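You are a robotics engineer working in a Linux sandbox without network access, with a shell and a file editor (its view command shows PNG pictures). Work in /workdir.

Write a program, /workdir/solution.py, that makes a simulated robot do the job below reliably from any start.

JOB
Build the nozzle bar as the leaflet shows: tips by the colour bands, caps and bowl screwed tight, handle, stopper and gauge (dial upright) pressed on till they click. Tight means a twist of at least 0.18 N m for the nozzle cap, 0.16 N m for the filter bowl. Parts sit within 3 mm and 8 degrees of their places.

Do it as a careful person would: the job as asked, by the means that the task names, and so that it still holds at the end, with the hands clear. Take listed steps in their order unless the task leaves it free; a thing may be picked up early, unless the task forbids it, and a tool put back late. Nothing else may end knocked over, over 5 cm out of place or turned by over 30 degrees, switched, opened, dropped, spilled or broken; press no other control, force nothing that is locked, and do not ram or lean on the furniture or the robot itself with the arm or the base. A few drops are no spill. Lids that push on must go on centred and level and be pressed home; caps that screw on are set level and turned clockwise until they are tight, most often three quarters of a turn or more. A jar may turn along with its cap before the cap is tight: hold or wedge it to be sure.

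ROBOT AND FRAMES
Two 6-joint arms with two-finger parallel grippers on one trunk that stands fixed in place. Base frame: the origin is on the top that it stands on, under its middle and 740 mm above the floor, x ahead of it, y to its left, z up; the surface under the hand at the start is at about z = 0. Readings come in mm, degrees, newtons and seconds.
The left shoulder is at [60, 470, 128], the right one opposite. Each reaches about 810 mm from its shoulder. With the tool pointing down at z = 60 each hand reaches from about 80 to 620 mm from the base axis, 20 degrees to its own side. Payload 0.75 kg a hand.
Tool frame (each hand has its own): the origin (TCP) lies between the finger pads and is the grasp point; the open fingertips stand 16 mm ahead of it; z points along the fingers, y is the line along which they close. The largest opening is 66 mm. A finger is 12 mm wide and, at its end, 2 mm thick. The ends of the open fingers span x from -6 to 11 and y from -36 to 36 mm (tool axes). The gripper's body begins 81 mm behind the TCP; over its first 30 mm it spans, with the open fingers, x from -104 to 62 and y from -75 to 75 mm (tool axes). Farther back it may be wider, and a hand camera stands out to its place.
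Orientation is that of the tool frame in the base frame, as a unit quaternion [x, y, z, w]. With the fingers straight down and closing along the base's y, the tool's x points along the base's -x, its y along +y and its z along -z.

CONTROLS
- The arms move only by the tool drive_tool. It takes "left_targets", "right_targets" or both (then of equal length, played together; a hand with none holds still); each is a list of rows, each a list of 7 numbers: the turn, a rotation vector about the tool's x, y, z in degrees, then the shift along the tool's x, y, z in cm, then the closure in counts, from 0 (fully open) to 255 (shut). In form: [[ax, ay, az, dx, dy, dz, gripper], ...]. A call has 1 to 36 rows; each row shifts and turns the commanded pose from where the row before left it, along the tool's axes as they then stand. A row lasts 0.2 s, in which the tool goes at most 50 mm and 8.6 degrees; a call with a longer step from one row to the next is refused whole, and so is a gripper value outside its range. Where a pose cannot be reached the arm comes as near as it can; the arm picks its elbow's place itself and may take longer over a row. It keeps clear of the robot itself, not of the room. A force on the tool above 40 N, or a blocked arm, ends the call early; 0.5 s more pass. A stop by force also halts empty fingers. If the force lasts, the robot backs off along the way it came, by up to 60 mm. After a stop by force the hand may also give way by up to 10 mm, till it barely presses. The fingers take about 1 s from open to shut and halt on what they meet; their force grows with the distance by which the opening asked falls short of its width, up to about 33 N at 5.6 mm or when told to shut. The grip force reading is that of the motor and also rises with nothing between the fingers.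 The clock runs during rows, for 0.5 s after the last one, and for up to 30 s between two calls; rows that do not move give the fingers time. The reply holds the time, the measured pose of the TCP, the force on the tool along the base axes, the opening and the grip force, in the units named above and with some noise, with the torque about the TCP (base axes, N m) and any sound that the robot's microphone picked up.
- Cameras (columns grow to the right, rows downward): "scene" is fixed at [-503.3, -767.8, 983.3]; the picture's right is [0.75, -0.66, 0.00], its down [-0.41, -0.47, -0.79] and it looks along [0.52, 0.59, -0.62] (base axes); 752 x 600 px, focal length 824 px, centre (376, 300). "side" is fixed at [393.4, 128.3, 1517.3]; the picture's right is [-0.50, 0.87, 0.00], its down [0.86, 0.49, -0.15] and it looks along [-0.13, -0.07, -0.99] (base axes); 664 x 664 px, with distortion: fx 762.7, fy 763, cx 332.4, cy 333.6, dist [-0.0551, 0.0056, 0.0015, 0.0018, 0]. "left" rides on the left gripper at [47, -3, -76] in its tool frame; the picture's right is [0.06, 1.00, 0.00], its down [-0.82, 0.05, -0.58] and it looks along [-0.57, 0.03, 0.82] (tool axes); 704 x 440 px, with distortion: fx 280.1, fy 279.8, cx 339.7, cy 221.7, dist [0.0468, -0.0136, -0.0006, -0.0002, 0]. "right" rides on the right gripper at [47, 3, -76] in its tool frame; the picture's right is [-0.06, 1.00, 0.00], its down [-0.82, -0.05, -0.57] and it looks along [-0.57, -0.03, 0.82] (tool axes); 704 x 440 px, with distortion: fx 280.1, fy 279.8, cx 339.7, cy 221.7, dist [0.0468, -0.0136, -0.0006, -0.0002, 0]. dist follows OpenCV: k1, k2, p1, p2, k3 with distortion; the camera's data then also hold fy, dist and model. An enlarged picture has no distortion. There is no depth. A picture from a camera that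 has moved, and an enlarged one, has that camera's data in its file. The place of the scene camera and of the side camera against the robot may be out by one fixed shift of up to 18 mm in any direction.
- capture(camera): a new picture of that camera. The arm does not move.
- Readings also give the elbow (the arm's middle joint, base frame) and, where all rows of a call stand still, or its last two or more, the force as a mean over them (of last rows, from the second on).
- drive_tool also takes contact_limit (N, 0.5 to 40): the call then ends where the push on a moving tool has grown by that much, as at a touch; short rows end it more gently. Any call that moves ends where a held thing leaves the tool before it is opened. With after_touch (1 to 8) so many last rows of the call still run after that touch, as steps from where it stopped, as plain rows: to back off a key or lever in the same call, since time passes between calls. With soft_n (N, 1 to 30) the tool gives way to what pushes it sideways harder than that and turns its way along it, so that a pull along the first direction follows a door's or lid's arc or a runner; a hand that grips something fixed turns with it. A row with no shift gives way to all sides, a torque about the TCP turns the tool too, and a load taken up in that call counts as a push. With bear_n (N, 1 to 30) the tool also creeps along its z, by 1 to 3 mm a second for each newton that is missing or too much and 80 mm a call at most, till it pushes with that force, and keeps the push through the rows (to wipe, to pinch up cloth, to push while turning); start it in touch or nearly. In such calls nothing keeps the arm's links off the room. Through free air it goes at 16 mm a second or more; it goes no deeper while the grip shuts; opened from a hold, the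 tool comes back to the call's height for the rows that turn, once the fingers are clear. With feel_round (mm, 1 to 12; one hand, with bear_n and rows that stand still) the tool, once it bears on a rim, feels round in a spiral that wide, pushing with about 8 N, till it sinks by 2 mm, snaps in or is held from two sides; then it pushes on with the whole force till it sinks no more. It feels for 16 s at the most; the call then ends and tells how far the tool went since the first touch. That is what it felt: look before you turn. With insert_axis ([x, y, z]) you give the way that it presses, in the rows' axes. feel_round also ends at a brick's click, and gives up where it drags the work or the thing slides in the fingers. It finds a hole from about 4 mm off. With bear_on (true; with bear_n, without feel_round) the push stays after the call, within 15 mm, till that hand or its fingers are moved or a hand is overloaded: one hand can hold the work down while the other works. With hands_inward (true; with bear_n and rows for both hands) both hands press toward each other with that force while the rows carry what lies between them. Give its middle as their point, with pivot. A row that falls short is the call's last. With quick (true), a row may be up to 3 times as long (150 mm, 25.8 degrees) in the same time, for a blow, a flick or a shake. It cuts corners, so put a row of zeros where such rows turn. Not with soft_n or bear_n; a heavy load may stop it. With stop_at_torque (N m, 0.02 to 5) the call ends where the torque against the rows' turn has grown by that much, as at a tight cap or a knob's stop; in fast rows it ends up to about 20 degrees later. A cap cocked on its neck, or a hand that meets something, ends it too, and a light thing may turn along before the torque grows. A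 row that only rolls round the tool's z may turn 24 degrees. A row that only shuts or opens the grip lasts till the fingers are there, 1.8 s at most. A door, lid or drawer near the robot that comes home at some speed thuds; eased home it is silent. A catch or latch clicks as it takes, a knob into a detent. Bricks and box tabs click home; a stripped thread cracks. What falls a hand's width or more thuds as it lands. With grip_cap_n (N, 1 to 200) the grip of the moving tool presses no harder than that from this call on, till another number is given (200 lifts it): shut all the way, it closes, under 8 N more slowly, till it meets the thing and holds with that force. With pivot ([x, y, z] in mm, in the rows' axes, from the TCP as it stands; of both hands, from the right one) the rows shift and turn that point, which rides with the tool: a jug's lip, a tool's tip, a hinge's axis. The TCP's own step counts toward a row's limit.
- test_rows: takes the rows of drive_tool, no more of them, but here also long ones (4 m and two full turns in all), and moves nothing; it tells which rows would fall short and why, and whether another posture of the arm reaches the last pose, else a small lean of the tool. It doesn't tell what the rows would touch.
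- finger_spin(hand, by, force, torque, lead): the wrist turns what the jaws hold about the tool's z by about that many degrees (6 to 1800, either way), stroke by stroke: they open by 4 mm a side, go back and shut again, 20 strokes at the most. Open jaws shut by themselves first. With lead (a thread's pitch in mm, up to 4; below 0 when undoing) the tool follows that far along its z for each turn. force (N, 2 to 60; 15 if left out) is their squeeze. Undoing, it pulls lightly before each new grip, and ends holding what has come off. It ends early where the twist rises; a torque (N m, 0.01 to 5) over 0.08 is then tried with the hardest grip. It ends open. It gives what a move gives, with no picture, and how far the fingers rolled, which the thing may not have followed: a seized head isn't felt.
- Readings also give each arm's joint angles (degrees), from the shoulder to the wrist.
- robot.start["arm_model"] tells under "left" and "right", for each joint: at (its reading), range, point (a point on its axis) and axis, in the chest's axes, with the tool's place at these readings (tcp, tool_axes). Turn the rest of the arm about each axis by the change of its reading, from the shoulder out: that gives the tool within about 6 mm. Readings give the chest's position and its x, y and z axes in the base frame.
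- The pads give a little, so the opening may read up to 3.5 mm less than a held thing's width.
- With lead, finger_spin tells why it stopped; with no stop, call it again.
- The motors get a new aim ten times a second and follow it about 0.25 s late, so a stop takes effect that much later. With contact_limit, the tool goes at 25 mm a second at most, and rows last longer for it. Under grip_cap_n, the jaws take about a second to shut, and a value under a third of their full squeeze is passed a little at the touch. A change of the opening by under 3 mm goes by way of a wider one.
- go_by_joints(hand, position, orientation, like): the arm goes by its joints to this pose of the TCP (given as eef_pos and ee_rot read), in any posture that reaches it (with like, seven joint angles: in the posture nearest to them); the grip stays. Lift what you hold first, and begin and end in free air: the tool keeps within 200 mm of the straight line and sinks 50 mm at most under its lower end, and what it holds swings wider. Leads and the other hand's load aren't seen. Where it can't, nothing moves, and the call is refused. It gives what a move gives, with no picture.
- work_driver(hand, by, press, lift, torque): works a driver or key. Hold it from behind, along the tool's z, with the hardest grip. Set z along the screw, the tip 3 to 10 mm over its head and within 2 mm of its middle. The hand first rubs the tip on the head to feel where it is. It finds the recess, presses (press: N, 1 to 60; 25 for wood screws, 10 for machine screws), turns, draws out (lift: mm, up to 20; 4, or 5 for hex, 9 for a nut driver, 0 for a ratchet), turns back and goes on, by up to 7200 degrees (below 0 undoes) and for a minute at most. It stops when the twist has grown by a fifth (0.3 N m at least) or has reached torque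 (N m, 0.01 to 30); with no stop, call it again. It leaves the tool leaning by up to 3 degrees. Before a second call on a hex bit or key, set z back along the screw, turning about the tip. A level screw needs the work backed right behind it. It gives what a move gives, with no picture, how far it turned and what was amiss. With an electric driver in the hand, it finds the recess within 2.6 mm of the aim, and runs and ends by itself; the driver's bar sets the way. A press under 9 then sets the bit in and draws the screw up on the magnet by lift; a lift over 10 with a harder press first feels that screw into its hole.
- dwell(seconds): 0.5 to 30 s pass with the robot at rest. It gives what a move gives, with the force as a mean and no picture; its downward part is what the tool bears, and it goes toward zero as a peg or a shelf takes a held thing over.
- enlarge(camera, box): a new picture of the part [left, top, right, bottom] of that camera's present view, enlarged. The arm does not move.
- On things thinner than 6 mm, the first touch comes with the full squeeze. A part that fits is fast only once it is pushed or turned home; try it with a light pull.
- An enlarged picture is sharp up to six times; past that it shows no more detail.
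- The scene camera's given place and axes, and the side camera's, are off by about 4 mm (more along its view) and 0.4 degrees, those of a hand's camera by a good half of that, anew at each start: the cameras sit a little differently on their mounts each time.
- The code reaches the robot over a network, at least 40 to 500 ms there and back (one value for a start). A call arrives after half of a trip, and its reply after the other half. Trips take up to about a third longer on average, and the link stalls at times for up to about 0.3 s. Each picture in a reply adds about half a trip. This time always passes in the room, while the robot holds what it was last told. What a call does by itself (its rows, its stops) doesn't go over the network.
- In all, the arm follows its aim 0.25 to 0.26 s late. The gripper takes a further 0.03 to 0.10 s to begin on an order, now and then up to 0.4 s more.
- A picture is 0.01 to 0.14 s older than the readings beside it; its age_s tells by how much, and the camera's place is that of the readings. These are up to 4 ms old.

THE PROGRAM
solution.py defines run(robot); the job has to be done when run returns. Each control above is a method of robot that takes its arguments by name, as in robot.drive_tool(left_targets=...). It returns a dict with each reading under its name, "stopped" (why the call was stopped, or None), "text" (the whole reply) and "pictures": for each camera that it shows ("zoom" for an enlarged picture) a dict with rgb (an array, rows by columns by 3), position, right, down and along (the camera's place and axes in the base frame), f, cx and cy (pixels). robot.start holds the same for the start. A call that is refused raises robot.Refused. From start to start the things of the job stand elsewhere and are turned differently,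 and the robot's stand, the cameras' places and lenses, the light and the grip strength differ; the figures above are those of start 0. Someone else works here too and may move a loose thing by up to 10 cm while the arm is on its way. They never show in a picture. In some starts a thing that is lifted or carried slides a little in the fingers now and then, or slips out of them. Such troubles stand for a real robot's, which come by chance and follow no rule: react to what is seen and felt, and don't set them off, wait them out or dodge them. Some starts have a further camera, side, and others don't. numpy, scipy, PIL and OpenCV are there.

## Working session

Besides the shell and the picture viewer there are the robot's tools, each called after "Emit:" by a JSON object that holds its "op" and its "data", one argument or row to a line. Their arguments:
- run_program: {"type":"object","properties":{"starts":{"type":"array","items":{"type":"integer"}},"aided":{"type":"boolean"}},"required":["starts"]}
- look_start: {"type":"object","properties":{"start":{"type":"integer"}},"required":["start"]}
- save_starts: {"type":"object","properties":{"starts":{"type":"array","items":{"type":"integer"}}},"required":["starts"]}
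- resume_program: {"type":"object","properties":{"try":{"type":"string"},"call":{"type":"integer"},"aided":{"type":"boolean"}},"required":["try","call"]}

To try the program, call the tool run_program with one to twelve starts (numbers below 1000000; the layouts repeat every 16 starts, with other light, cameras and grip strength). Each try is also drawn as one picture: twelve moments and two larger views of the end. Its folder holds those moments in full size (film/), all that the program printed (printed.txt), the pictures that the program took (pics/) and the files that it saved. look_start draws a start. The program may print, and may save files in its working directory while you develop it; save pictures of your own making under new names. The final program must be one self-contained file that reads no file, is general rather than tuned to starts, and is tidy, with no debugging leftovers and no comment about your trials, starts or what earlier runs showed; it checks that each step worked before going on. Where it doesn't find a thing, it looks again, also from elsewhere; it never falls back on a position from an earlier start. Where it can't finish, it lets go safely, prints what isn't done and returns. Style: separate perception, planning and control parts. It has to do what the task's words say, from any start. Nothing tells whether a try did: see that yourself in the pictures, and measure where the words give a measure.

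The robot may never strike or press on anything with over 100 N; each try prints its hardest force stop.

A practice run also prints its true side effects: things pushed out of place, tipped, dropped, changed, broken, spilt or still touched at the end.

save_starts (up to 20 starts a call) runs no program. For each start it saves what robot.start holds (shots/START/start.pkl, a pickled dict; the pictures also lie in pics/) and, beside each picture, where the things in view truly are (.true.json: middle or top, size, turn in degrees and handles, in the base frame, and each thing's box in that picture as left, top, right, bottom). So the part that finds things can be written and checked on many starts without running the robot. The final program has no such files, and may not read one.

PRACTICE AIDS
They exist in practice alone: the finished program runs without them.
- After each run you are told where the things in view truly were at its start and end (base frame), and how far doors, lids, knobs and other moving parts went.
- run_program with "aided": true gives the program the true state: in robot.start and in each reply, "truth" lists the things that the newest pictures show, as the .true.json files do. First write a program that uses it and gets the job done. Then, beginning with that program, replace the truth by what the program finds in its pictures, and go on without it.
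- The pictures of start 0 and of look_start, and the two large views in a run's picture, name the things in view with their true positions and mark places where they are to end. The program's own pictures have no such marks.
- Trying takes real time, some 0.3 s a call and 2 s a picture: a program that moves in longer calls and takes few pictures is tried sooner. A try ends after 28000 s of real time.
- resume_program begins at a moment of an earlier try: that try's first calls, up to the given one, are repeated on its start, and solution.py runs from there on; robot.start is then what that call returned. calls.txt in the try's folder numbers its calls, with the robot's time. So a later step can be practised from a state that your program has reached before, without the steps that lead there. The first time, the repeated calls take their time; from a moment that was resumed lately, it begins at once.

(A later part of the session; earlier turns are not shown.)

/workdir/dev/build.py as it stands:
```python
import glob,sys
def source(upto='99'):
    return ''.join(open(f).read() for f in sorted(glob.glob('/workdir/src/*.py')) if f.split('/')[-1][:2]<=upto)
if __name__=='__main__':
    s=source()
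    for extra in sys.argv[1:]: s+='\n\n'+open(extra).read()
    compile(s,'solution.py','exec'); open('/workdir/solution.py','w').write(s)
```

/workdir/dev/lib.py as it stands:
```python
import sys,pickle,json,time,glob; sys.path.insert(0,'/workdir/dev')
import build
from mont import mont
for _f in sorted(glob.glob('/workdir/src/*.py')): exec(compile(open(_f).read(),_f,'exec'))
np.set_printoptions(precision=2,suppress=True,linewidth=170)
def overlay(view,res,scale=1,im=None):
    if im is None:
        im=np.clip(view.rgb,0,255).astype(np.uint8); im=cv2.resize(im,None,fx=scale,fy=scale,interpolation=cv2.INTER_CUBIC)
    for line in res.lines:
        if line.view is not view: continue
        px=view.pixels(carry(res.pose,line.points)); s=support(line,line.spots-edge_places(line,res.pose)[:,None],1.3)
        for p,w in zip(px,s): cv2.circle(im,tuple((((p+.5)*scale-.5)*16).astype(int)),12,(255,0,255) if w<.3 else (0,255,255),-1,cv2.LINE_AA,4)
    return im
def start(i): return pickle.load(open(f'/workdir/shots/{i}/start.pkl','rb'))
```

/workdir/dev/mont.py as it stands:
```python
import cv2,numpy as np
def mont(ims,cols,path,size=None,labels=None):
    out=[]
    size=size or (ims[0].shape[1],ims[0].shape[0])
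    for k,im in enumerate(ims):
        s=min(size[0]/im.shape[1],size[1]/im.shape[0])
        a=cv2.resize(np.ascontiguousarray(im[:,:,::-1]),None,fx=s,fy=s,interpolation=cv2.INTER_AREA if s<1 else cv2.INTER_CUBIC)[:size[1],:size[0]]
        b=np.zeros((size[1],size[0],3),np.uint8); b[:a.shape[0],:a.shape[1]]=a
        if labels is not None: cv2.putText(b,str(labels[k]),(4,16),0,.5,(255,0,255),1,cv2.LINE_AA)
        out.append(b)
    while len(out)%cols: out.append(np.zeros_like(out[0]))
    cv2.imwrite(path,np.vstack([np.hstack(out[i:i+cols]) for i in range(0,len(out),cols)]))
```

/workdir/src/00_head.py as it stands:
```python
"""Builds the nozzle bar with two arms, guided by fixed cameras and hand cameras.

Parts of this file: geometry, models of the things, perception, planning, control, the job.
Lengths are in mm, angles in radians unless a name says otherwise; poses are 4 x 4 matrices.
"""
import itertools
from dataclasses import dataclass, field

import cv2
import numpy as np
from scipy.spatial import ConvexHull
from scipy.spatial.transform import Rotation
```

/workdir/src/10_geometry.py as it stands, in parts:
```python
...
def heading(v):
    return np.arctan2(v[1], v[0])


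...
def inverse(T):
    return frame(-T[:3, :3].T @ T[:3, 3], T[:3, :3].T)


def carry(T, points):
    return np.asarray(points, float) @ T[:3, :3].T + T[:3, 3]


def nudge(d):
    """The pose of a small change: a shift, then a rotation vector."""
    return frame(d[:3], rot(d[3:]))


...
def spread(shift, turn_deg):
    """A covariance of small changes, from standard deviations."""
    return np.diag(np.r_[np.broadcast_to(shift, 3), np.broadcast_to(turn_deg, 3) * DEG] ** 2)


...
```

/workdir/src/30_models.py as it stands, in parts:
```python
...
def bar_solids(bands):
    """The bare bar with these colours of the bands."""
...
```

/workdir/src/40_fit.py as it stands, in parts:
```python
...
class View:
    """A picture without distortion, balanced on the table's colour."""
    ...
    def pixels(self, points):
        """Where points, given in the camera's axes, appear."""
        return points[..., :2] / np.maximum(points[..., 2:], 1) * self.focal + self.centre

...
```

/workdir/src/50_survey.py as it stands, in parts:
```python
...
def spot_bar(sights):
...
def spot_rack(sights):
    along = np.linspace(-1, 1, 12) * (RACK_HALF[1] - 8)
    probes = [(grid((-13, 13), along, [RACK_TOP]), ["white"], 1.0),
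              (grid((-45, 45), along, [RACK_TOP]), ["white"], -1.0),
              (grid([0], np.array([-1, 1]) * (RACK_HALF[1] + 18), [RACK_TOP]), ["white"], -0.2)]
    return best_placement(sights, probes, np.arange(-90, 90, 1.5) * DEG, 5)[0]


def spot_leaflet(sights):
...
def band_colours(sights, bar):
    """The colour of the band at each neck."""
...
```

View /workdir/start0/pics/000_scene.png

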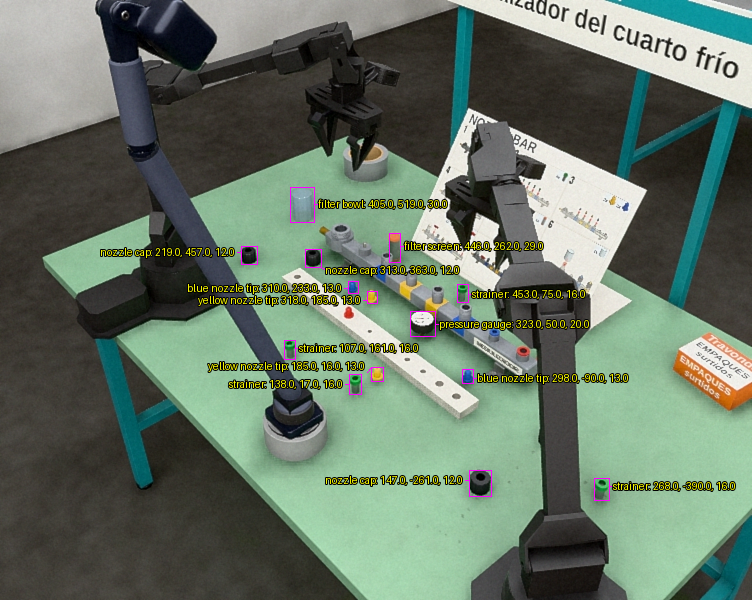

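View /workdir/start0/pics/000_side.png

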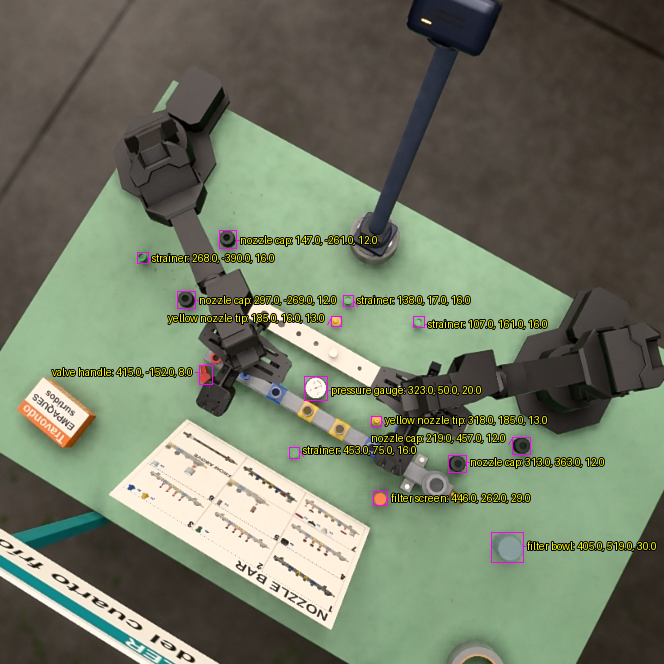

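```bash
cd /workdir && ls shots/0 shots/0/pics; python3 - <<'E'
import json,glob,numpy as np
for i in range(16):
    seen={}
    for f in glob.glob(f'shots/{i}/**/*.true.json',recursive=True):
        d=json.load(open(f))
        if i==0 and 'side' in f: print(json.dumps(d)[:900])
        for t in (d if isinstance(d,list) else d.get('things',[])):
            seen[(t['name'],tuple(t['centre']))]=t
    print(i,len(seen),'side' if glob.glob(f'shots/{i}/**/*side*',recursive=True) else 'NOSIDE',' '.join('%s(%d,%d%s)'%(t['name'].split()[-1][:3] if 'tip' not in t['name'] else t['name'][0]+'t',t['centre'][0],t['centre'][1],(',T%d'%t['tilt'] if t.get('tilt',0)>3 else '')+(',z%d'%t['foot_top_z'][0] if t['foot_top_z'][0]>3 else '')) for t in seen.values()))
E
```

```text
shots/0:
pics
start.pkl

shots/0/pics:
000_left.json
000_left.png
000_left.true.json
000_right.json
000_right.png
000_right.true.json
000_scene.json
000_scene.png
000_scene.true.json
000_side.json
000_side.png
000_side.true.json
{"time_s": 0.0, "things": [{"name": "strainer", "centre": [107.0, 161.0, 16.0], "size": [20.0, 20.0, 32.0], "yaw": 35.0, "tilt": 0, "foot_top_z": [0.0, 32.0], "box": [413, 316, 424, 327]}, {"name": "strainer", "centre": [453.0, 75.0, 16.0], "size": [20.0, 20.0, 32.0], "yaw": 58.0, "tilt": 0, "foot_top_z": [0.0, 32.0], "box": [289, 447, 299, 458]}, {"name": "strainer", "centre": [138.0, 17.0, 16.0], "size": [20.0, 20.0, 32.0], "yaw": 44.0, "tilt": 0, "foot_top_z": [0.0, 32.0], "box": [343, 295, 353, 306]}, {"name": "strainer", "centre": [268.0, -390.0, 16.0], "size": [20.0, 20.0, 32.0], "yaw": 162.0, "tilt": 0, "foot_top_z": [0.0, 32.0], "box": [137, 252, 148, 263]}, {"name": "blue nozzle tip", "centre": [310.0, 233.0, 13.0], "size": [20.0, 20.0, 25.0], "yaw": 104.0, "tilt": 0, "foot_top_z":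 [0.0, 25.0]}, {"name": "blue nozzle tip", "centre": [298.0, -90.0, 13.0], "size": [20.0, 20.0, 25.
0 16 side str(107,161) str(453,75) str(138,17) str(268,-390) bt(310,233) bt(298,-90) yt(318,185) yt(185,16) scr(446,262) cap(219,457) cap(313,363) cap(297,-269) cap(147,-261) bow(405,519) han(415,-152) gau(323,50)
1 16 side str(129,112) str(209,145) str(369,68) str(135,-316) bt(220,249) bt(256,-114) yt(341,220) yt(346,-39) scr(432,523) cap(452,350) cap(447,444) cap(207,-201) cap(190,-316) bow(601,341) han(342,-284) gau(203,70)
2 16 side str(127,296) str(513,374) str(214,88) str(357,-131) bt(357,135) bt(208,-208) yt(251,44) yt(217,-142) scr(350,0) cap(189,255) cap(328,399) cap(217,-258) cap(140,-325) bow(374,294) han(504,-331) gau(295,-45,z6)
3 16 side str(307,353) str(382,153) str(583,-207) str(464,-53) bt(235,193) bt(239,-68) yt(333,161) yt(365,-27) scr(492,213) cap(114,349) cap(346,494) cap(306,-271) cap(301,-331) bow(540,459) han(537,-298) gau(380,27)
4 16 side str(474,166) str(614,296) str(261,-349) str(478,-76) bt(359,208) bt(260,-119) yt(295,155,z12) yt(342,-56) scr(493,-1) cap(122,343) cap(273,413) cap(271,-246) cap(369,-334) bow(498,403) han(456,-292) gau(181,46)
5 16 side str(154,159) str(327,317) str(186,-163) str(410,10) bt(201,180) bt(286,-148) yt(203,90) yt(179,-120) scr(418,105) cap(67,255) cap(197,357) cap(113,-182) cap(389,-443) bow(475,425) han(367,-323) gau(245,5,z6)
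6 16 side str(324,277) str(560,167) str(357,-162) str(232,-243) bt(196,182) bt(222,-158) yt(295,105,z12) yt(238,-95) scr(422,385) cap(498,157) cap(494,271) cap(264,-331) cap(173,-337) bow(497,352) han(347,-408) gau(210,60)
7 16 side str(162,319) str(307,129) str(325,65) str(434,220) bt(165,253) bt(245,-35,z12) yt(152,208) yt(165,-6) scr(205,448) cap(290,434) cap(386,531) cap(176,-202) cap(318,-348) bow(318,361) han(454,-287) gau(132,125)
8 16 side str(120,56) str(409,-101) str(214,5) str(206,-388) bt(172,201) bt(169,-145) yt(293,158) yt(311,-91) scr(448,292) cap(336,294) cap(231,395) cap(477,-344) cap(326,-282) bow(615,320) han(389,-403) gau(443,59)
9 16 side str(308,232) str(249,422) str(123,-13) str(172,11) bt(192,234) bt(311,-57) yt(245,205,z12) yt(280,-8) scr(204,510) cap(135,344) cap(195,429) cap(294,-227) cap(174,-198) bow(460,456) han(431,-249) gau(205,104,T50)
10 16 side str(379,235) str(349,297) str(194,-27) str(205,107) bt(238,241) bt(363,-60) yt(361,194) yt(327,-9) scr(445,400) cap(273,399) cap(387,465) cap(210,-219) cap(340,-321) bow(453,548) han(382,-393) gau(460,100)
11 16 side str(165,277) str(462,-157) str(155,-246) str(110,-113) bt(348,132) bt(236,-186) yt(248,87,T105) yt(347,-120) scr(454,-49) cap(280,258) cap(188,341) cap(426,-358) cap(396,-477) bow(404,341) han(617,-357) gau(229,-29)
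12 16 side str(364,60) str(374,-38) str(451,170) str(353,133) bt(249,204) bt(202,-137) yt(295,155,z12) yt(212,-55) scr(359,282) cap(177,217) cap(254,364) cap(246,-265) cap(82,-214) bow(469,318) han(460,-295) gau(215,34)
13 16 side str(267,152) str(214,405) str(141,-360) str(294,89) bt(231,226) bt(133,-137) yt(138,162,T105) yt(245,-33) scr(379,421) cap(186,335) cap(383,303) cap(187,-256) cap(55,-262) bow(507,320) han(299,-376) gau(125,75)
14 16 side str(236,384) str(322,266) str(135,-372) str(338,-137) bt(50,149) bt(68,-156) yt(107,116) yt(70,-94) scr(6,192) cap(158,289) cap(92,333) cap(-14,-263) cap(138,-309) bow(374,398) han(209,-309) gau(218,-73,T50)
15 16 side str(327,101) str(424,158) str(455,-141) str(518,-272) bt(299,142) bt(318,-151) yt(165,115) yt(295,-82) scr(266,505) cap(148,245) cap(75,231) cap(129,-206) cap(24,-288) bow(416,357) han(354,-421) gau(114,-7)
```

```bash
cd /workdir/dev && cat t_survey.py && cat > t_reach.py <<'E'
from lib import *
from scipy.optimize import least_squares
s=start(0); print(json.dumps(s['arm_model']['left'])[:1500]); print([k for k in s])
out={}
for i in range(16):
    s=start(i)
    am=s['arm_model']; 
    sights=[]
    for cam in ('side','scene'):
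        v=View(s['pictures'][cam]); T=v.told
        th=[t for t in json.load(open(f'../shots/{i}/pics/000_{cam}.true.json'))['things'] if 'box' in t and t['tilt']==0]
        P=np.array([t['centre'] for t in th]); B=np.array([t['box'] for t in th],float); c=(B[:,:2]+B[:,2:])/2
        pic=s['pictures'][cam]; K=np.array([[pic['f'],0,pic['cx']],[0,pic.get('fy',pic['f']),pic['cy']],[0,0,1]])
        c=cv2.undistortPoints(c[:,None],K,np.array(pic.get('dist',[0]*5),float),P=K)[:,0]-.5
        r=least_squares(lambda d:np.r_[(v.pixels(carry(inverse(T@nudge(d)),P))-c).ravel(),d[:3]/10,d[3:]/.007],np.zeros(6),loss='soft_l1')
        sights.append((v,T@nudge(r.x)))
    bar=spot_bar(sights); bands=band_colours(sights,bar); v,T=sights[0]
    f=fit([v],bar_solids(bands),inverse(T)@bar,spread((5,5,1),(.1,.1,1.5))); bar=T@f.pose
    rack=spot_rack(sights); g=fit([v],RACK,inverse(T)@rack,spread((5,5,1),(.1,.1,1.5))); rack=T@g.pose
    out[i]=dict(bar=bar,rack=rack,cams=[x[1] for x in sights],leaf=spot_leaflet(sights))
    ys=(FILTER_Y,STEM_Y,*NECK_YS,GAUGE_Y,STOPPER_Y)
    d=[[np.hypot(*(carry(bar,[0,y,0])[:2]-[60,sy])) for y in ys] for sy in (470,-470)]
    print(i,bar[:2,3].round(),'%.1f'%(heading(bar[:3,0])/DEG),'%.2f'%f.score,(inverse(bar)@rack)[:2,3].round(),'L',np.round(d[0][:6]),'R',np.round(d[1][2:]),s['chest position'],np.array(am['left']['joints'][0]['point']) if 'joints' in am['left'] else '')
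pickle.dump(out,open('truebar.pkl','wb'))
E
python3 t_reach.py
```

```text
from lib import *
ims=[]
for i in range(16):
    s=start(i); t=time.time()
    for cams in (('scene','side'),('scene',)):
        sights=[(v,v.told) for v in (View(s['pictures'][c]) for c in cams)]
        B=spot_bar(sights); R=spot_rack(sights); Lf=spot_leaflet(sights)
        f=lambda T:'(%4.0f %4.0f %5.1f)'%(T[0,3],T[1,3],heading(T[:3,0])/DEG)
        print(i if len(cams)==2 else '  ',f(B),f(inverse(B)@R),f(Lf),''.join(c[0] for c in band_colours(sights,B)),end=' | ')
    print('%.1fs'%(time.time()-t))
{"at": [48.95, -0.7, 0.0, 73.06, 0.05, 108.81, 48.8], "range": [[-175.0, 175.0], [-104.0, 70.0], [0.0, 0.0], [2.0, 178.0], [-175.0, 175.0], [-105.0, 126.0], [-175.0, 175.0]], "point": [[60.0, 470.0, -48.0], [60.0, 470.0, 0.0], [60.0, 470.0, 0.0], [96.7, 427.9, 300.7], [221.9, 284.1, 361.4], [284.5, 212.3, 391.7], [283.0, 213.8, 286.9]], "axis": [[0.0, 0.0, -1.0], [0.7541, 0.6568, 0.0], [0.0, 0.0, 0.0], [0.7541, 0.6568, 0.0], [-0.6259, 0.7186, -0.303], [0.7543, 0.6566, -0.0009], [0.0141, -0.0149, 0.9998]], "slides": [false, false, false, false, false, false, false], "tcp": [281.7, 215.3, 192.0], "tool_axes": [[-0.9999, 0.0019, 0.0133], [0.0021, 0.9999, 0.0149], [-0.0133, 0.0149, -0.9998]]}
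['stopped', 'text', 'time_s', 'left_eef_pos', 'left_ee_rot', 'left_contact_force', 'left_wrist_torque', 'left_opening', 'left_grasp_force', 'left_joint angles', 'left_elbow', 'right_eef_pos', 'right_ee_rot', 'right_contact_force', 'right_wrist_torque', 'right_opening', 'right_grasp_force', 'right_joint angles', 'right_elbow', 'chest position', 'chest axes', 'pictures', 'arm_model']
0 [370.  95.] -0.0 0.31 [-124.    7.] L [336. 372. 411. 460. 514. 571.] R [739. 676. 614. 555. 499. 450.] [0.1, -0.1, 128.0] 
1 [419.  46.] -0.0 0.19 [-124.    4.] L [401. 440. 480. 529. 583. 639.] R [717. 658. 600. 546. 495. 453.] [-0.1, -0.1, 128.0] 
2 [419. -54.] 0.2 0.23 [-124.    4.] L [454. 504. 551. 606. 664. 724.] R [632. 576. 523. 475. 433. 400.] [-0.0, 0.1, 127.8] 
3 [420.  45.] 0.1 0.25 [-124.    5.] L [402. 441. 482. 531. 584. 641.] R [716. 657. 600. 545. 495. 453.] [0.0, -0.1, 128.0] 
4 [420.  45.] 0.0 0.30 [-125.    5.] L [402. 441. 481. 530. 584. 640.] R [717. 657. 600. 546. 495. 453.] [0.1, -0.1, 128.2] 
5 [369.  -5.] -0.1 0.40 [-124.    5.] L [386. 434. 482. 538. 596. 657.] R [649. 588. 530. 475. 424. 382.] [0.1, -0.0, 128.0] 
6 [399.  17.] -3.4 0.07 [-102.  -23.] L [410. 450. 490. 540. 593. 650.] R [685. 624. 564. 507. 454. 409.] [0.1, -0.1, 128.1] 
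7 [369.  95.] 0.0 0.40 [-124.    5.] L [335. 371. 410. 460. 514. 571.] R [738. 675. 613. 554. 498. 448.] [-0.1, -0.0, 127.9] 
8 [369.  -5.] -0.1 0.35 [-124.    5.] L [386. 435. 483. 538. 597. 658.] R [648. 588. 529. 474. 424. 382.] [0.0, 0.1, 128.1] 
9 [369.  95.] -0.1 0.42 [-124.    5.] L [336. 371. 411. 460. 514. 571.] R [738. 675. 613. 554. 497. 448.] [0.1, -0.0, 128.0] 
10 [420.  94.] -0.0 0.29 [-125.    5.] L [383. 414. 450. 495. 546. 600.] R [760. 699. 640. 583. 530. 484.] [-0.1, -0.0, 128.1] 
11 [418. -55.] -0.3 0.15 [-123.    4.] L [455. 504. 552. 607. 664. 724.] R [631. 575. 522. 473. 430. 397.] [0.1, -0.1, 128.0] 
12 [419.  45.] 0.1 0.21 [-124.    5.] L [402. 441. 481. 531. 584. 641.] R [716. 657. 600. 545. 495. 453.] [0.0, -0.1, 128.1] 
13 [319.  46.] 0.1 0.42 [-124.    4.] L [315. 363. 411. 467. 527. 589.] R [673. 609. 546. 486. 428. 379.] [-0.0, -0.0, 128.0] 
14 [270.  -5.] 0.0 0.45 [-125.    7.] L [311. 370. 425. 488. 552. 617.] R [607. 542. 478. 417. 358. 308.] [0.1, 0.0, 128.1] 
15 [369.  -5.] 0.1 0.36 [-124.    5.] L [385. 434. 482. 538. 596. 657.] R [648. 588. 529. 474. 424. 382.] [-0.1, 0.0, 128.1] 
```

```bash
cd /workdir/dev && cat fdims.py && sed -n 1,60p dims.py && ls ../runs/006_start9/pics | head -80 && cat ../runs/006_start9/calls.txt | head -20
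```

```text
from dims import *
from kin import pose
L=pickle.load(open('/workdir/runs/006_start9/log.pkl','rb'))
def fingers(d,op):
    g=type('g',(),d); z=-25
    return [Block([(x,s*(op/2+y),zz) for x,y,zz in [(11,g.y0,16),(11,g.y0+g.t,16),(g.xf,g.y0,16),(g.xf,g.y0+g.t,16),(g.xn,g.yi,z),(g.xn,g.yo,z),(g.xb,g.yi,z),(g.xb,g.yo,z)]],'finger') for s in (-1,1)]
d=dict(y0=-.37,t=1.6,xf=1.0,xn=21,yi=3.8,yo=20,xb=-14.2)
views=[];poses=[];covs=[];ops=[];oth=[];ups=[];hs=[]
for cam,r,p,tag,g in L:
    if tag=='fingerzoom' and g<255:
        v=View(p); T=frame(*pose(r,cam)); G=inverse(v.told)@T; op=66*(1-g/255)
        f=fit([v],fingers(d,op),G,spread(2,.25),up=-G[:3,2]); views.append(v); poses.append(f.pose); covs.append(spread(3,.15)); ops.append(op); oth.append([]); ups.append(-G[:3,2]); hs.append(cam)
d,res=bundle(lambda d,i:fingers(d,ops[i]),d,[k for k in d if k!="yo"],views,poses,covs,oth,ups,its=9,sd=3)
for h,o,r in zip(hs,ops,res): print(h,o,inverse(r.pose)[:3,3],r.score)
mont([overlay(views[i],res[i]) for i in (0,1,2,5)],2,'/workdir/pics/a.png',size=(560,350))
import sys; sys.path.insert(0,'/workdir/dev')
src=''.join(open('/workdir/src/'+f).read() for f in ('00_head.py','10_geometry.py','20_solids.py','40_fit.py'))
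exec(src)
import pickle
from mont import mont
np.set_printoptions(precision=2,suppress=True,linewidth=170)
def overlay(view,res,scale=1):
    im=np.clip(view.rgb,0,255).astype(np.uint8); im=cv2.resize(im,None,fx=scale,fy=scale,interpolation=cv2.INTER_CUBIC)
    for line in res.lines:
        if line.view is not view: continue
        px=view.pixels(carry(res.pose,line.points)); s=support(line,line.spots-edge_places(line,res.pose)[:,None],1.3)
        for p,w in zip(px,s): cv2.circle(im,tuple((((p+.5)*scale-.5)*16).astype(int)),14,(255,0,255) if w<.3 else (0,255,255),-1,cv2.LINE_AA,4)
    return im
D=dict(pitch=70,nz=78,nr=11.5,nh=8,nc=1,bw=16,top=50,bot=18,rad=3,band=17,bt=.3,y0=-262,y1=272,fy=243,fz=75,fr=20,fh=13,fbr=25,fbz=58,fb0=14,sy=170,sz=76,sr=4,sbr=13,sbz=62,gy=-175,gz=62,gr=10,gh=4.5,gring=3,py=-241,pz=62,pr=12,ph=7,pring=3,fdepth=15,ir=7,iz=34,iy=300)
def bar(d):
    g=type('g',(),d); S=[rounded_beam(g.bw,(g.y0,g.y1),(g.bot,g.top),g.rad,'grey')]
    for k,c in enumerate(('blue','yellow','yellow','blue')):
        y=(1.5-k)*g.pitch
        S.append(rounded_beam(g.bw+g.bt,(y-g.band,y+g.band),(g.bot-g.bt,g.top+g.bt),g.rad,c))
        S.append(Lathe((0,g.top+g.bt),(g.nr,g.top+g.bt,'grey'),(g.nr,g.nz-g.nc,'grey'),(g.nr-g.nc,g.nz,'grey'),(g.nh,g.nz,'grey'),(g.nh,g.top+1,'hole'),(0,g.top+1,'hole'),at=frame((0,y,0))))
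    S.append(Lathe((0,g.fb0),(g.fbr,g.fb0,'grey'),(g.fbr,g.fbz,'grey'),(g.fr,g.fbz,'grey'),(g.fr,g.fz-g.nc,'grey'),(g.fr-g.nc,g.fz,'grey'),(g.fh,g.fz,'grey'),(g.fh,g.fz-g.fdepth,'hole'),(0,g.fz-g.fdepth,'hole'),at=frame((0,g.fy,0))))
    S.append(Lathe((0,g.top),(g.sbr,g.top,'grey'),(g.sbr,g.sbz,'grey'),(g.sr,g.sbz,'grey'),(g.sr,g.sz-1,'steel'),(g.sr-1,g.sz,'steel'),(0,g.sz,'steel'),at=frame((0,g.sy,0))))
    for y,z,r,h,ring,c in ((g.gy,g.gz,g.gr,g.gh,g.gring,'blue'),(g.py,g.pz,g.pr,g.ph,g.pring,'red')):
        S.append(Lathe((0,g.top),(r,g.top,'grey'),(r,z-ring,'grey'),(r,z,c),(h,z,c),(h,g.top+1,'hole'),(0,g.top+1,'hole'),at=frame((0,y,0))))
    S.append(Lathe((0,g.y1),(g.ir,g.y1,'brass'),(g.ir,g.iy,'brass'),(0,g.iy,'brass'),at=frame((0,0,g.iz),rot(-EX*np.pi/2))))
    return S
def bundle(make,d,free,views,poses,covs,others,ups,its=6,sd=2.,slack=.2,density=5):
    """refine dims: Schur complement over the per-view poses"""
    d=dict(d); d0=dict(d); guess=[p.copy() for p in poses]
    for it in range(its):
        per=make.__code__.co_argcount==2
        if not per: S=make(d); Sp=[make({**d,k:d[k]+1e-3}) for k in free]
        H=np.eye(len(free))/sd**2; g=-H@np.array([d[k]-d0[k] for k in free]); res=[]
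        for i,v in enumerate(views):
            if per: S=make(d,i); Sp=[make({**d,k:d[k]+1e-3},i) for k in free]
            r=fit([v],S,poses[i],covs[i] if it==0 else covs[i]*.05,others[i],ups[i],density=density,slack=slack); res.append(r); poses[i]=r.pose
            if r.count<20 or r.score<.15: continue
            L=r.lines[0]; L.grain=1.; find_edges(L,r.pose,9); sig=max(3.0*.75**it,1.0)
            def allpts(SS):
                out=[]
                for s0,(s,T) in zip(S,placed(SS,r.pose)):
                    depth=max(np.linalg.norm(carry(r.pose@s0.at,s0.middle)),60)
                    out.append(carry(s.at,s.edges(inverse(T)[:3,3],max(density*depth/v.focal[0],.7))[0]))
                return out
            from scipy.spatial import cKDTree
            A=allpts(S); A0=np.vstack(A); idx=cKDTree(A0).query(L.points)[1]; base=(v.pixels(carry(r.pose,A0[idx]))*L.across).sum(1)
            Jd=[]
            for SS in Sp:
                B=allpts(SS); Bc=[]
                for a,b in zip(A,B): Bc.append(b[cKDTree(b).query(a)[1]] if len(a) and len(b) else a)
                Bc=np.vstack(Bc); mv=Bc[idx]-A0[idx]; mv[np.linalg.norm(mv,axis=1)>.01]=0
                Jd.append(((v.pixels(carry(r.pose,A0[idx]+mv))*L.across).sum(1)-base)/1e-3)
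            Jd=np.array(Jd).T; Jp=edge_slopes(L,r.pose); gaps=L.spots-edge_places(L,r.pose)[:,None]
            b=L.weights*np.exp(-.5*(gaps/sig)**2); b/=b.sum(1,keepdims=True)+.2; w=b.sum(1)/sig**2/4; e=(b*gaps).sum(1)/sig**2/4
            P=np.linalg.inv(covs[i]); Hpp=Jp.T@(Jp*w[:,None])+P; Hdp=Jd.T@(Jp*w[:,None]); K=Hdp@np.linalg.inv(Hpp)
            H+=Jd.T@(Jd*w[:,None])-K@Hdp.T; g+=Jd.T@e-K@(Jp.T@e-P@change(guess[i],r.pose))
        st=np.linalg.solve(H,g)
        for k,s in zip(free,st): d[k]+=s*1.3
        print(it,'score %.3f'%np.mean([r.score for r in res]),'step %.2f'%np.abs(st).max(),flush=True)
    sdv=np.sqrt(np.diag(np.linalg.inv(H)))
000_left.json
000_left.png
000_right.json
000_right.png
000_scene.json
000_scene.png
000_side.json
000_side.png
002_right.json
002_right.png
003_zoom.json
003_zoom.png
005_right.json
005_right.png
006_zoom.json
006_zoom.png
009_right.json
009_right.png
010_zoom.json
010_zoom.png
012_right.json
012_right.png
013_zoom.json
013_zoom.png
015_right.json
015_right.png
017_zoom.json
017_zoom.png
018_zoom.json
018_zoom.png
019_zoom.json
019_zoom.png
023_right.json
023_right.png
025_zoom.json
025_zoom.png
028_right.json
028_right.png
029_zoom.json
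029_zoom.png
032_zoom.json
032_zoom.png
033_zoom.json
033_zoom.png
037_right.json
037_right.png
038_zoom.json
038_zoom.png
042_right.json
042_right.png
043_zoom.json
043_zoom.png
045_zoom.json
045_zoom.png
046_zoom.json
046_zoom.png
051_right.json
051_right.png
052_zoom.json
052_zoom.png
055_right.json
055_right.png
056_zoom.json
056_zoom.png
058_zoom.json
058_zoom.png
059_zoom.json
059_zoom.png
064_right.json
064_right.png
065_zoom.json
065_zoom.png
069_right.json
069_right.png
070_zoom.json
070_zoom.png
072_zoom.json
072_zoom.png
073_zoom.json
073_zoom.png
1 1.6 s drive_tool
2 1.7 s capture
3 1.9 s enlarge
4 3.9 s drive_tool
5 4.0 s capture
6 4.2 s enlarge
7 6.0 s drive_tool
8 6.1 s capture
9 6.2 s enlarge
10 8.1 s drive_tool
11 8.4 s capture
12 8.5 s enlarge
13 11.0 s drive_tool
14 11.1 s capture
15 11.2 s enlarge
16 11.4 s enlarge
17 11.5 s enlarge
18 13.3 s drive_tool
19 14.3 s drive_tool
20 16.1 s drive_tool
```

View /workdir/pics/b.png

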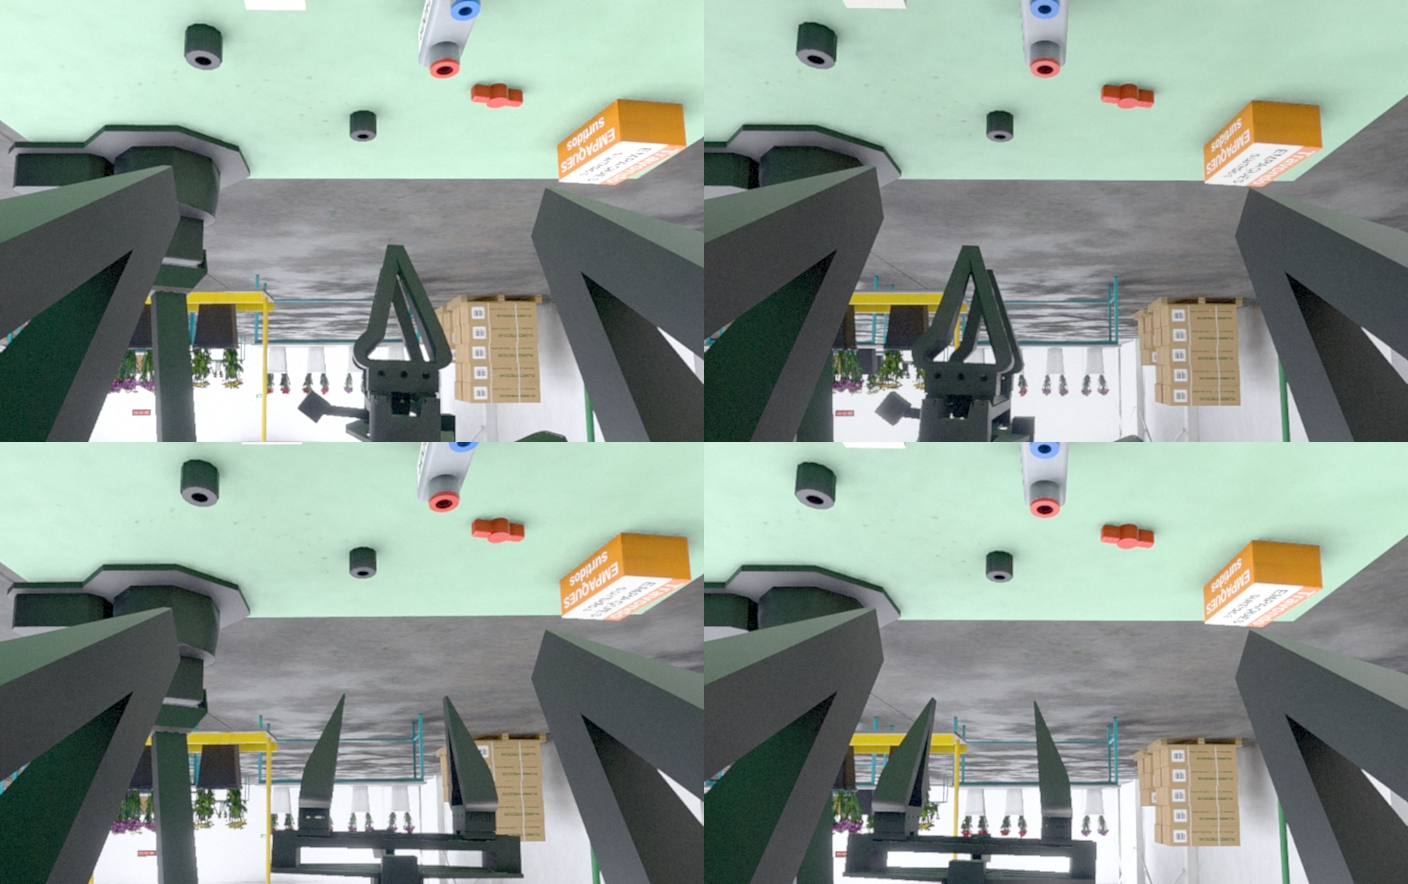

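Emit:
{"op": "save_starts", "data": {
  "starts": [16,17,18,19,20,21,22,23,24,25,26,27,28,29,30,31]
}}

```text
shots/16: start.pkl, pics/000_scene.true.json, pics/000_right.true.json, pics/000_left.true.json, pics/000_side.true.json
shots/17: start.pkl, pics/000_scene.true.json, pics/000_right.true.json, pics/000_left.true.json, pics/000_side.true.json
shots/18: start.pkl, pics/000_scene.true.json, pics/000_right.true.json, pics/000_left.true.json, pics/000_side.true.json
shots/19: start.pkl, pics/000_scene.true.json, pics/000_right.true.json, pics/000_left.true.json, pics/000_side.true.json
shots/20: start.pkl, pics/000_scene.true.json, pics/000_right.true.json, pics/000_left.true.json, pics/000_side.true.json
shots/21: start.pkl, pics/000_scene.true.json, pics/000_right.true.json, pics/000_left.true.json, pics/000_side.true.json
shots/22: start.pkl, pics/000_scene.true.json, pics/000_right.true.json, pics/000_left.true.json, pics/000_side.true.json
shots/23: start.pkl, pics/000_scene.true.json, pics/000_right.true.json, pics/000_left.true.json, pics/000_side.true.json
shots/24: start.pkl, pics/000_scene.true.json, pics/000_right.true.json, pics/000_left.true.json, pics/000_side.true.json
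shots/25: start.pkl, pics/000_scene.true.json, pics/000_right.true.json, pics/000_left.true.json, pics/000_side.true.json
shots/26: start.pkl, pics/000_scene.true.json, pics/000_right.true.json, pics/000_left.true.json, pics/000_side.true.json
shots/27: start.pkl, pics/000_scene.true.json, pics/000_right.true.json, pics/000_left.true.json, pics/000_side.true.json
shots/28: start.pkl, pics/000_scene.true.json, pics/000_right.true.json, pics/000_left.true.json, pics/000_side.true.json
shots/29: start.pkl, pics/000_scene.true.json, pics/000_right.true.json, pics/000_left.true.json, pics/000_side.true.json
shots/30: start.pkl, pics/000_scene.true.json, pics/000_right.true.json, pics/000_left.true.json, pics/000_side.true.json
shots/31: start.pkl, pics/000_scene.true.json, pics/000_right.true.json, pics/000_left.true.json, pics/000_side.true.json
```

```bash
cd /workdir/dev && python3 - <<'E'
from lib import *
def things(i):
    seen={}
    for f in glob.glob(f'../shots/{i}/pics/*.true.json'):
        for t in json.load(open(f))['things']: seen[(t['name'],tuple(t['centre']))]=t
    return seen
for i in range(16,32):
    a,b=start(i-16),start(i)
    print(i,list(b['pictures']),b['arm_model']['left']['point'][1],b['chest position'],set(things(i))==set(things(i-16)),np.round(a['pictures']['scene']['position']),np.round(b['pictures']['scene']['position']),np.round(b['pictures']['side']['position']),b['left_eef_pos'],b['right_eef_pos'])
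mont([start(i)['pictures']['scene']['rgb'] for i in (16,17,22,27,29,30)],3,'../pics/a.png',size=(600,480))
E
```

```text
16 ['scene', 'right', 'left', 'side'] [60.0, 470.0, 0.0] [0.1, -0.1, 127.9] True [-503. -768.  983.] [-419. -830.  983.] [  -6.   38. 1168.] [287.1, 207.2, 298.9] [333.8, -111.0, 240.6]
17 ['scene', 'right', 'left', 'side'] [60.0, 470.0, 0.0] [0.1, -0.2, 128.1] True [-359. -267.  817.] [874. 122. 925.] [-181.   22. 1419.] [301.5, 185.4, 242.4] [344.2, -73.9, 240.1]
18 ['scene', 'right', 'left', 'side'] [60.0, 470.0, 0.0] [-0.0, 0.0, 128.0] False [-318. -445.  794.] [-304. -655. 1146.] [-157.  -13. 1424.] [329.8, 127.8, 241.2] [323.9, -139.1, 241.3]
19 ['scene', 'right', 'left', 'side'] [60.0, 470.0, 0.0] [0.1, -0.2, 127.9] True [-301.  669. 1269.] [ 917. -434. 1213.] [ -89.  390. 1453.] [385.6, 354.9, 281.8] [344.2, -76.0, 239.8]
20 ['scene', 'right', 'left', 'side'] [60.0, 470.0, 0.0] [-0.3, -0.1, 128.2] True [740. 496. 843.] [762. 583. 751.] [-103.  105. 1059.] [285.7, 210.0, 315.2] [272.6, -93.0, 285.9]
21 ['scene', 'right', 'left', 'side'] [60.0, 470.0, 0.0] [0.0, 0.0, 127.9] False [-586. -869.  925.] [ 905.  811. 1002.] [-216. -112. 1497.] [331.1, 122.5, 241.0] [324.6, -136.6, 241.6]
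22 ['scene', 'right', 'left', 'side'] [60.0, 470.0, 0.0] [-0.0, -0.0, 128.0] True [-364.  534.  646.] [-362.  303.  836.] [ -95. -270. 1418.] [326.4, 133.6, 240.8] [315.8, -158.0, 273.2]
23 ['scene', 'right', 'left', 'side'] [60.0, 470.0, 0.0] [-0.0, -0.1, 128.0] True [-137. -459. 1010.] [-370. -562.  776.] [-237. -150. 1473.] [307.1, 390.7, 321.5] [394.5, -469.7, 202.2]
24 ['scene', 'right', 'left', 'side'] [60.0, 470.0, 0.0] [-0.0, 0.0, 128.0] True [-123.  516.  935.] [ 809. -322.  953.] [-153.  232. 1442.] [333.9, 116.3, 241.3] [309.1, -170.3, 272.4]
25 ['scene', 'right', 'left', 'side'] [60.0, 470.0, 0.0] [-0.1, 0.1, 128.0] True [-153. -483.  963.] [-224. -542.  881.] [-131.   95. 1491.] [293.5, 299.4, 306.7] [394.6, -469.5, 202.0]
26 ['scene', 'right', 'left', 'side'] [60.0, 470.0, 0.0] [-0.1, 0.1, 128.0] True [ 787. -298.  954.] [ 846. -223.  945.] [  -6. -193. 1115.] [336.3, 347.8, 319.7] [285.7, -24.6, 239.7]
27 ['scene', 'right', 'left', 'side'] [60.0, 470.0, 0.0] [-0.1, 0.0, 128.0] True [-365. -666. 1164.] [-278.  536. 1214.] [ 104.   69. 1120.] [316.7, 156.7, 241.4] [321.9, -144.0, 241.6]
28 ['scene', 'right', 'left', 'side'] [60.0, 470.0, 0.0] [-0.0, 0.1, 128.0] True [684. 632. 677.] [214. 810. 662.] [  11.   48. 1081.] [324.6, 264.4, 292.7] [280.9, -61.7, 286.4]
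29 ['scene', 'right', 'left', 'side'] [60.0, 470.0, 0.0] [-0.2, -0.0, 128.0] True [-304. -508.  875.] [-529. -779. 1004.] [-184.  155. 1451.] [353.7, 424.0, 317.9] [394.9, -470.3, 202.1]
30 ['scene', 'right', 'left', 'side'] [60.0, 470.0, 0.0] [0.1, -0.2, 128.0] True [ -83.    2. 1135.] [-262. -539.  904.] [-135.  247. 1081.] [353.6, 223.3, 241.9] [395.2, -469.3, 235.4]
31 ['scene', 'right', 'left', 'side'] [60.0, 470.0, 0.0] [0.1, 0.0, 128.3] True [-326. -598. 1266.] [-357.  667.  747.] [  -6.  255. 1140.] [320.8, 148.2, 241.4] [301.0, -184.5, 242.1]
```

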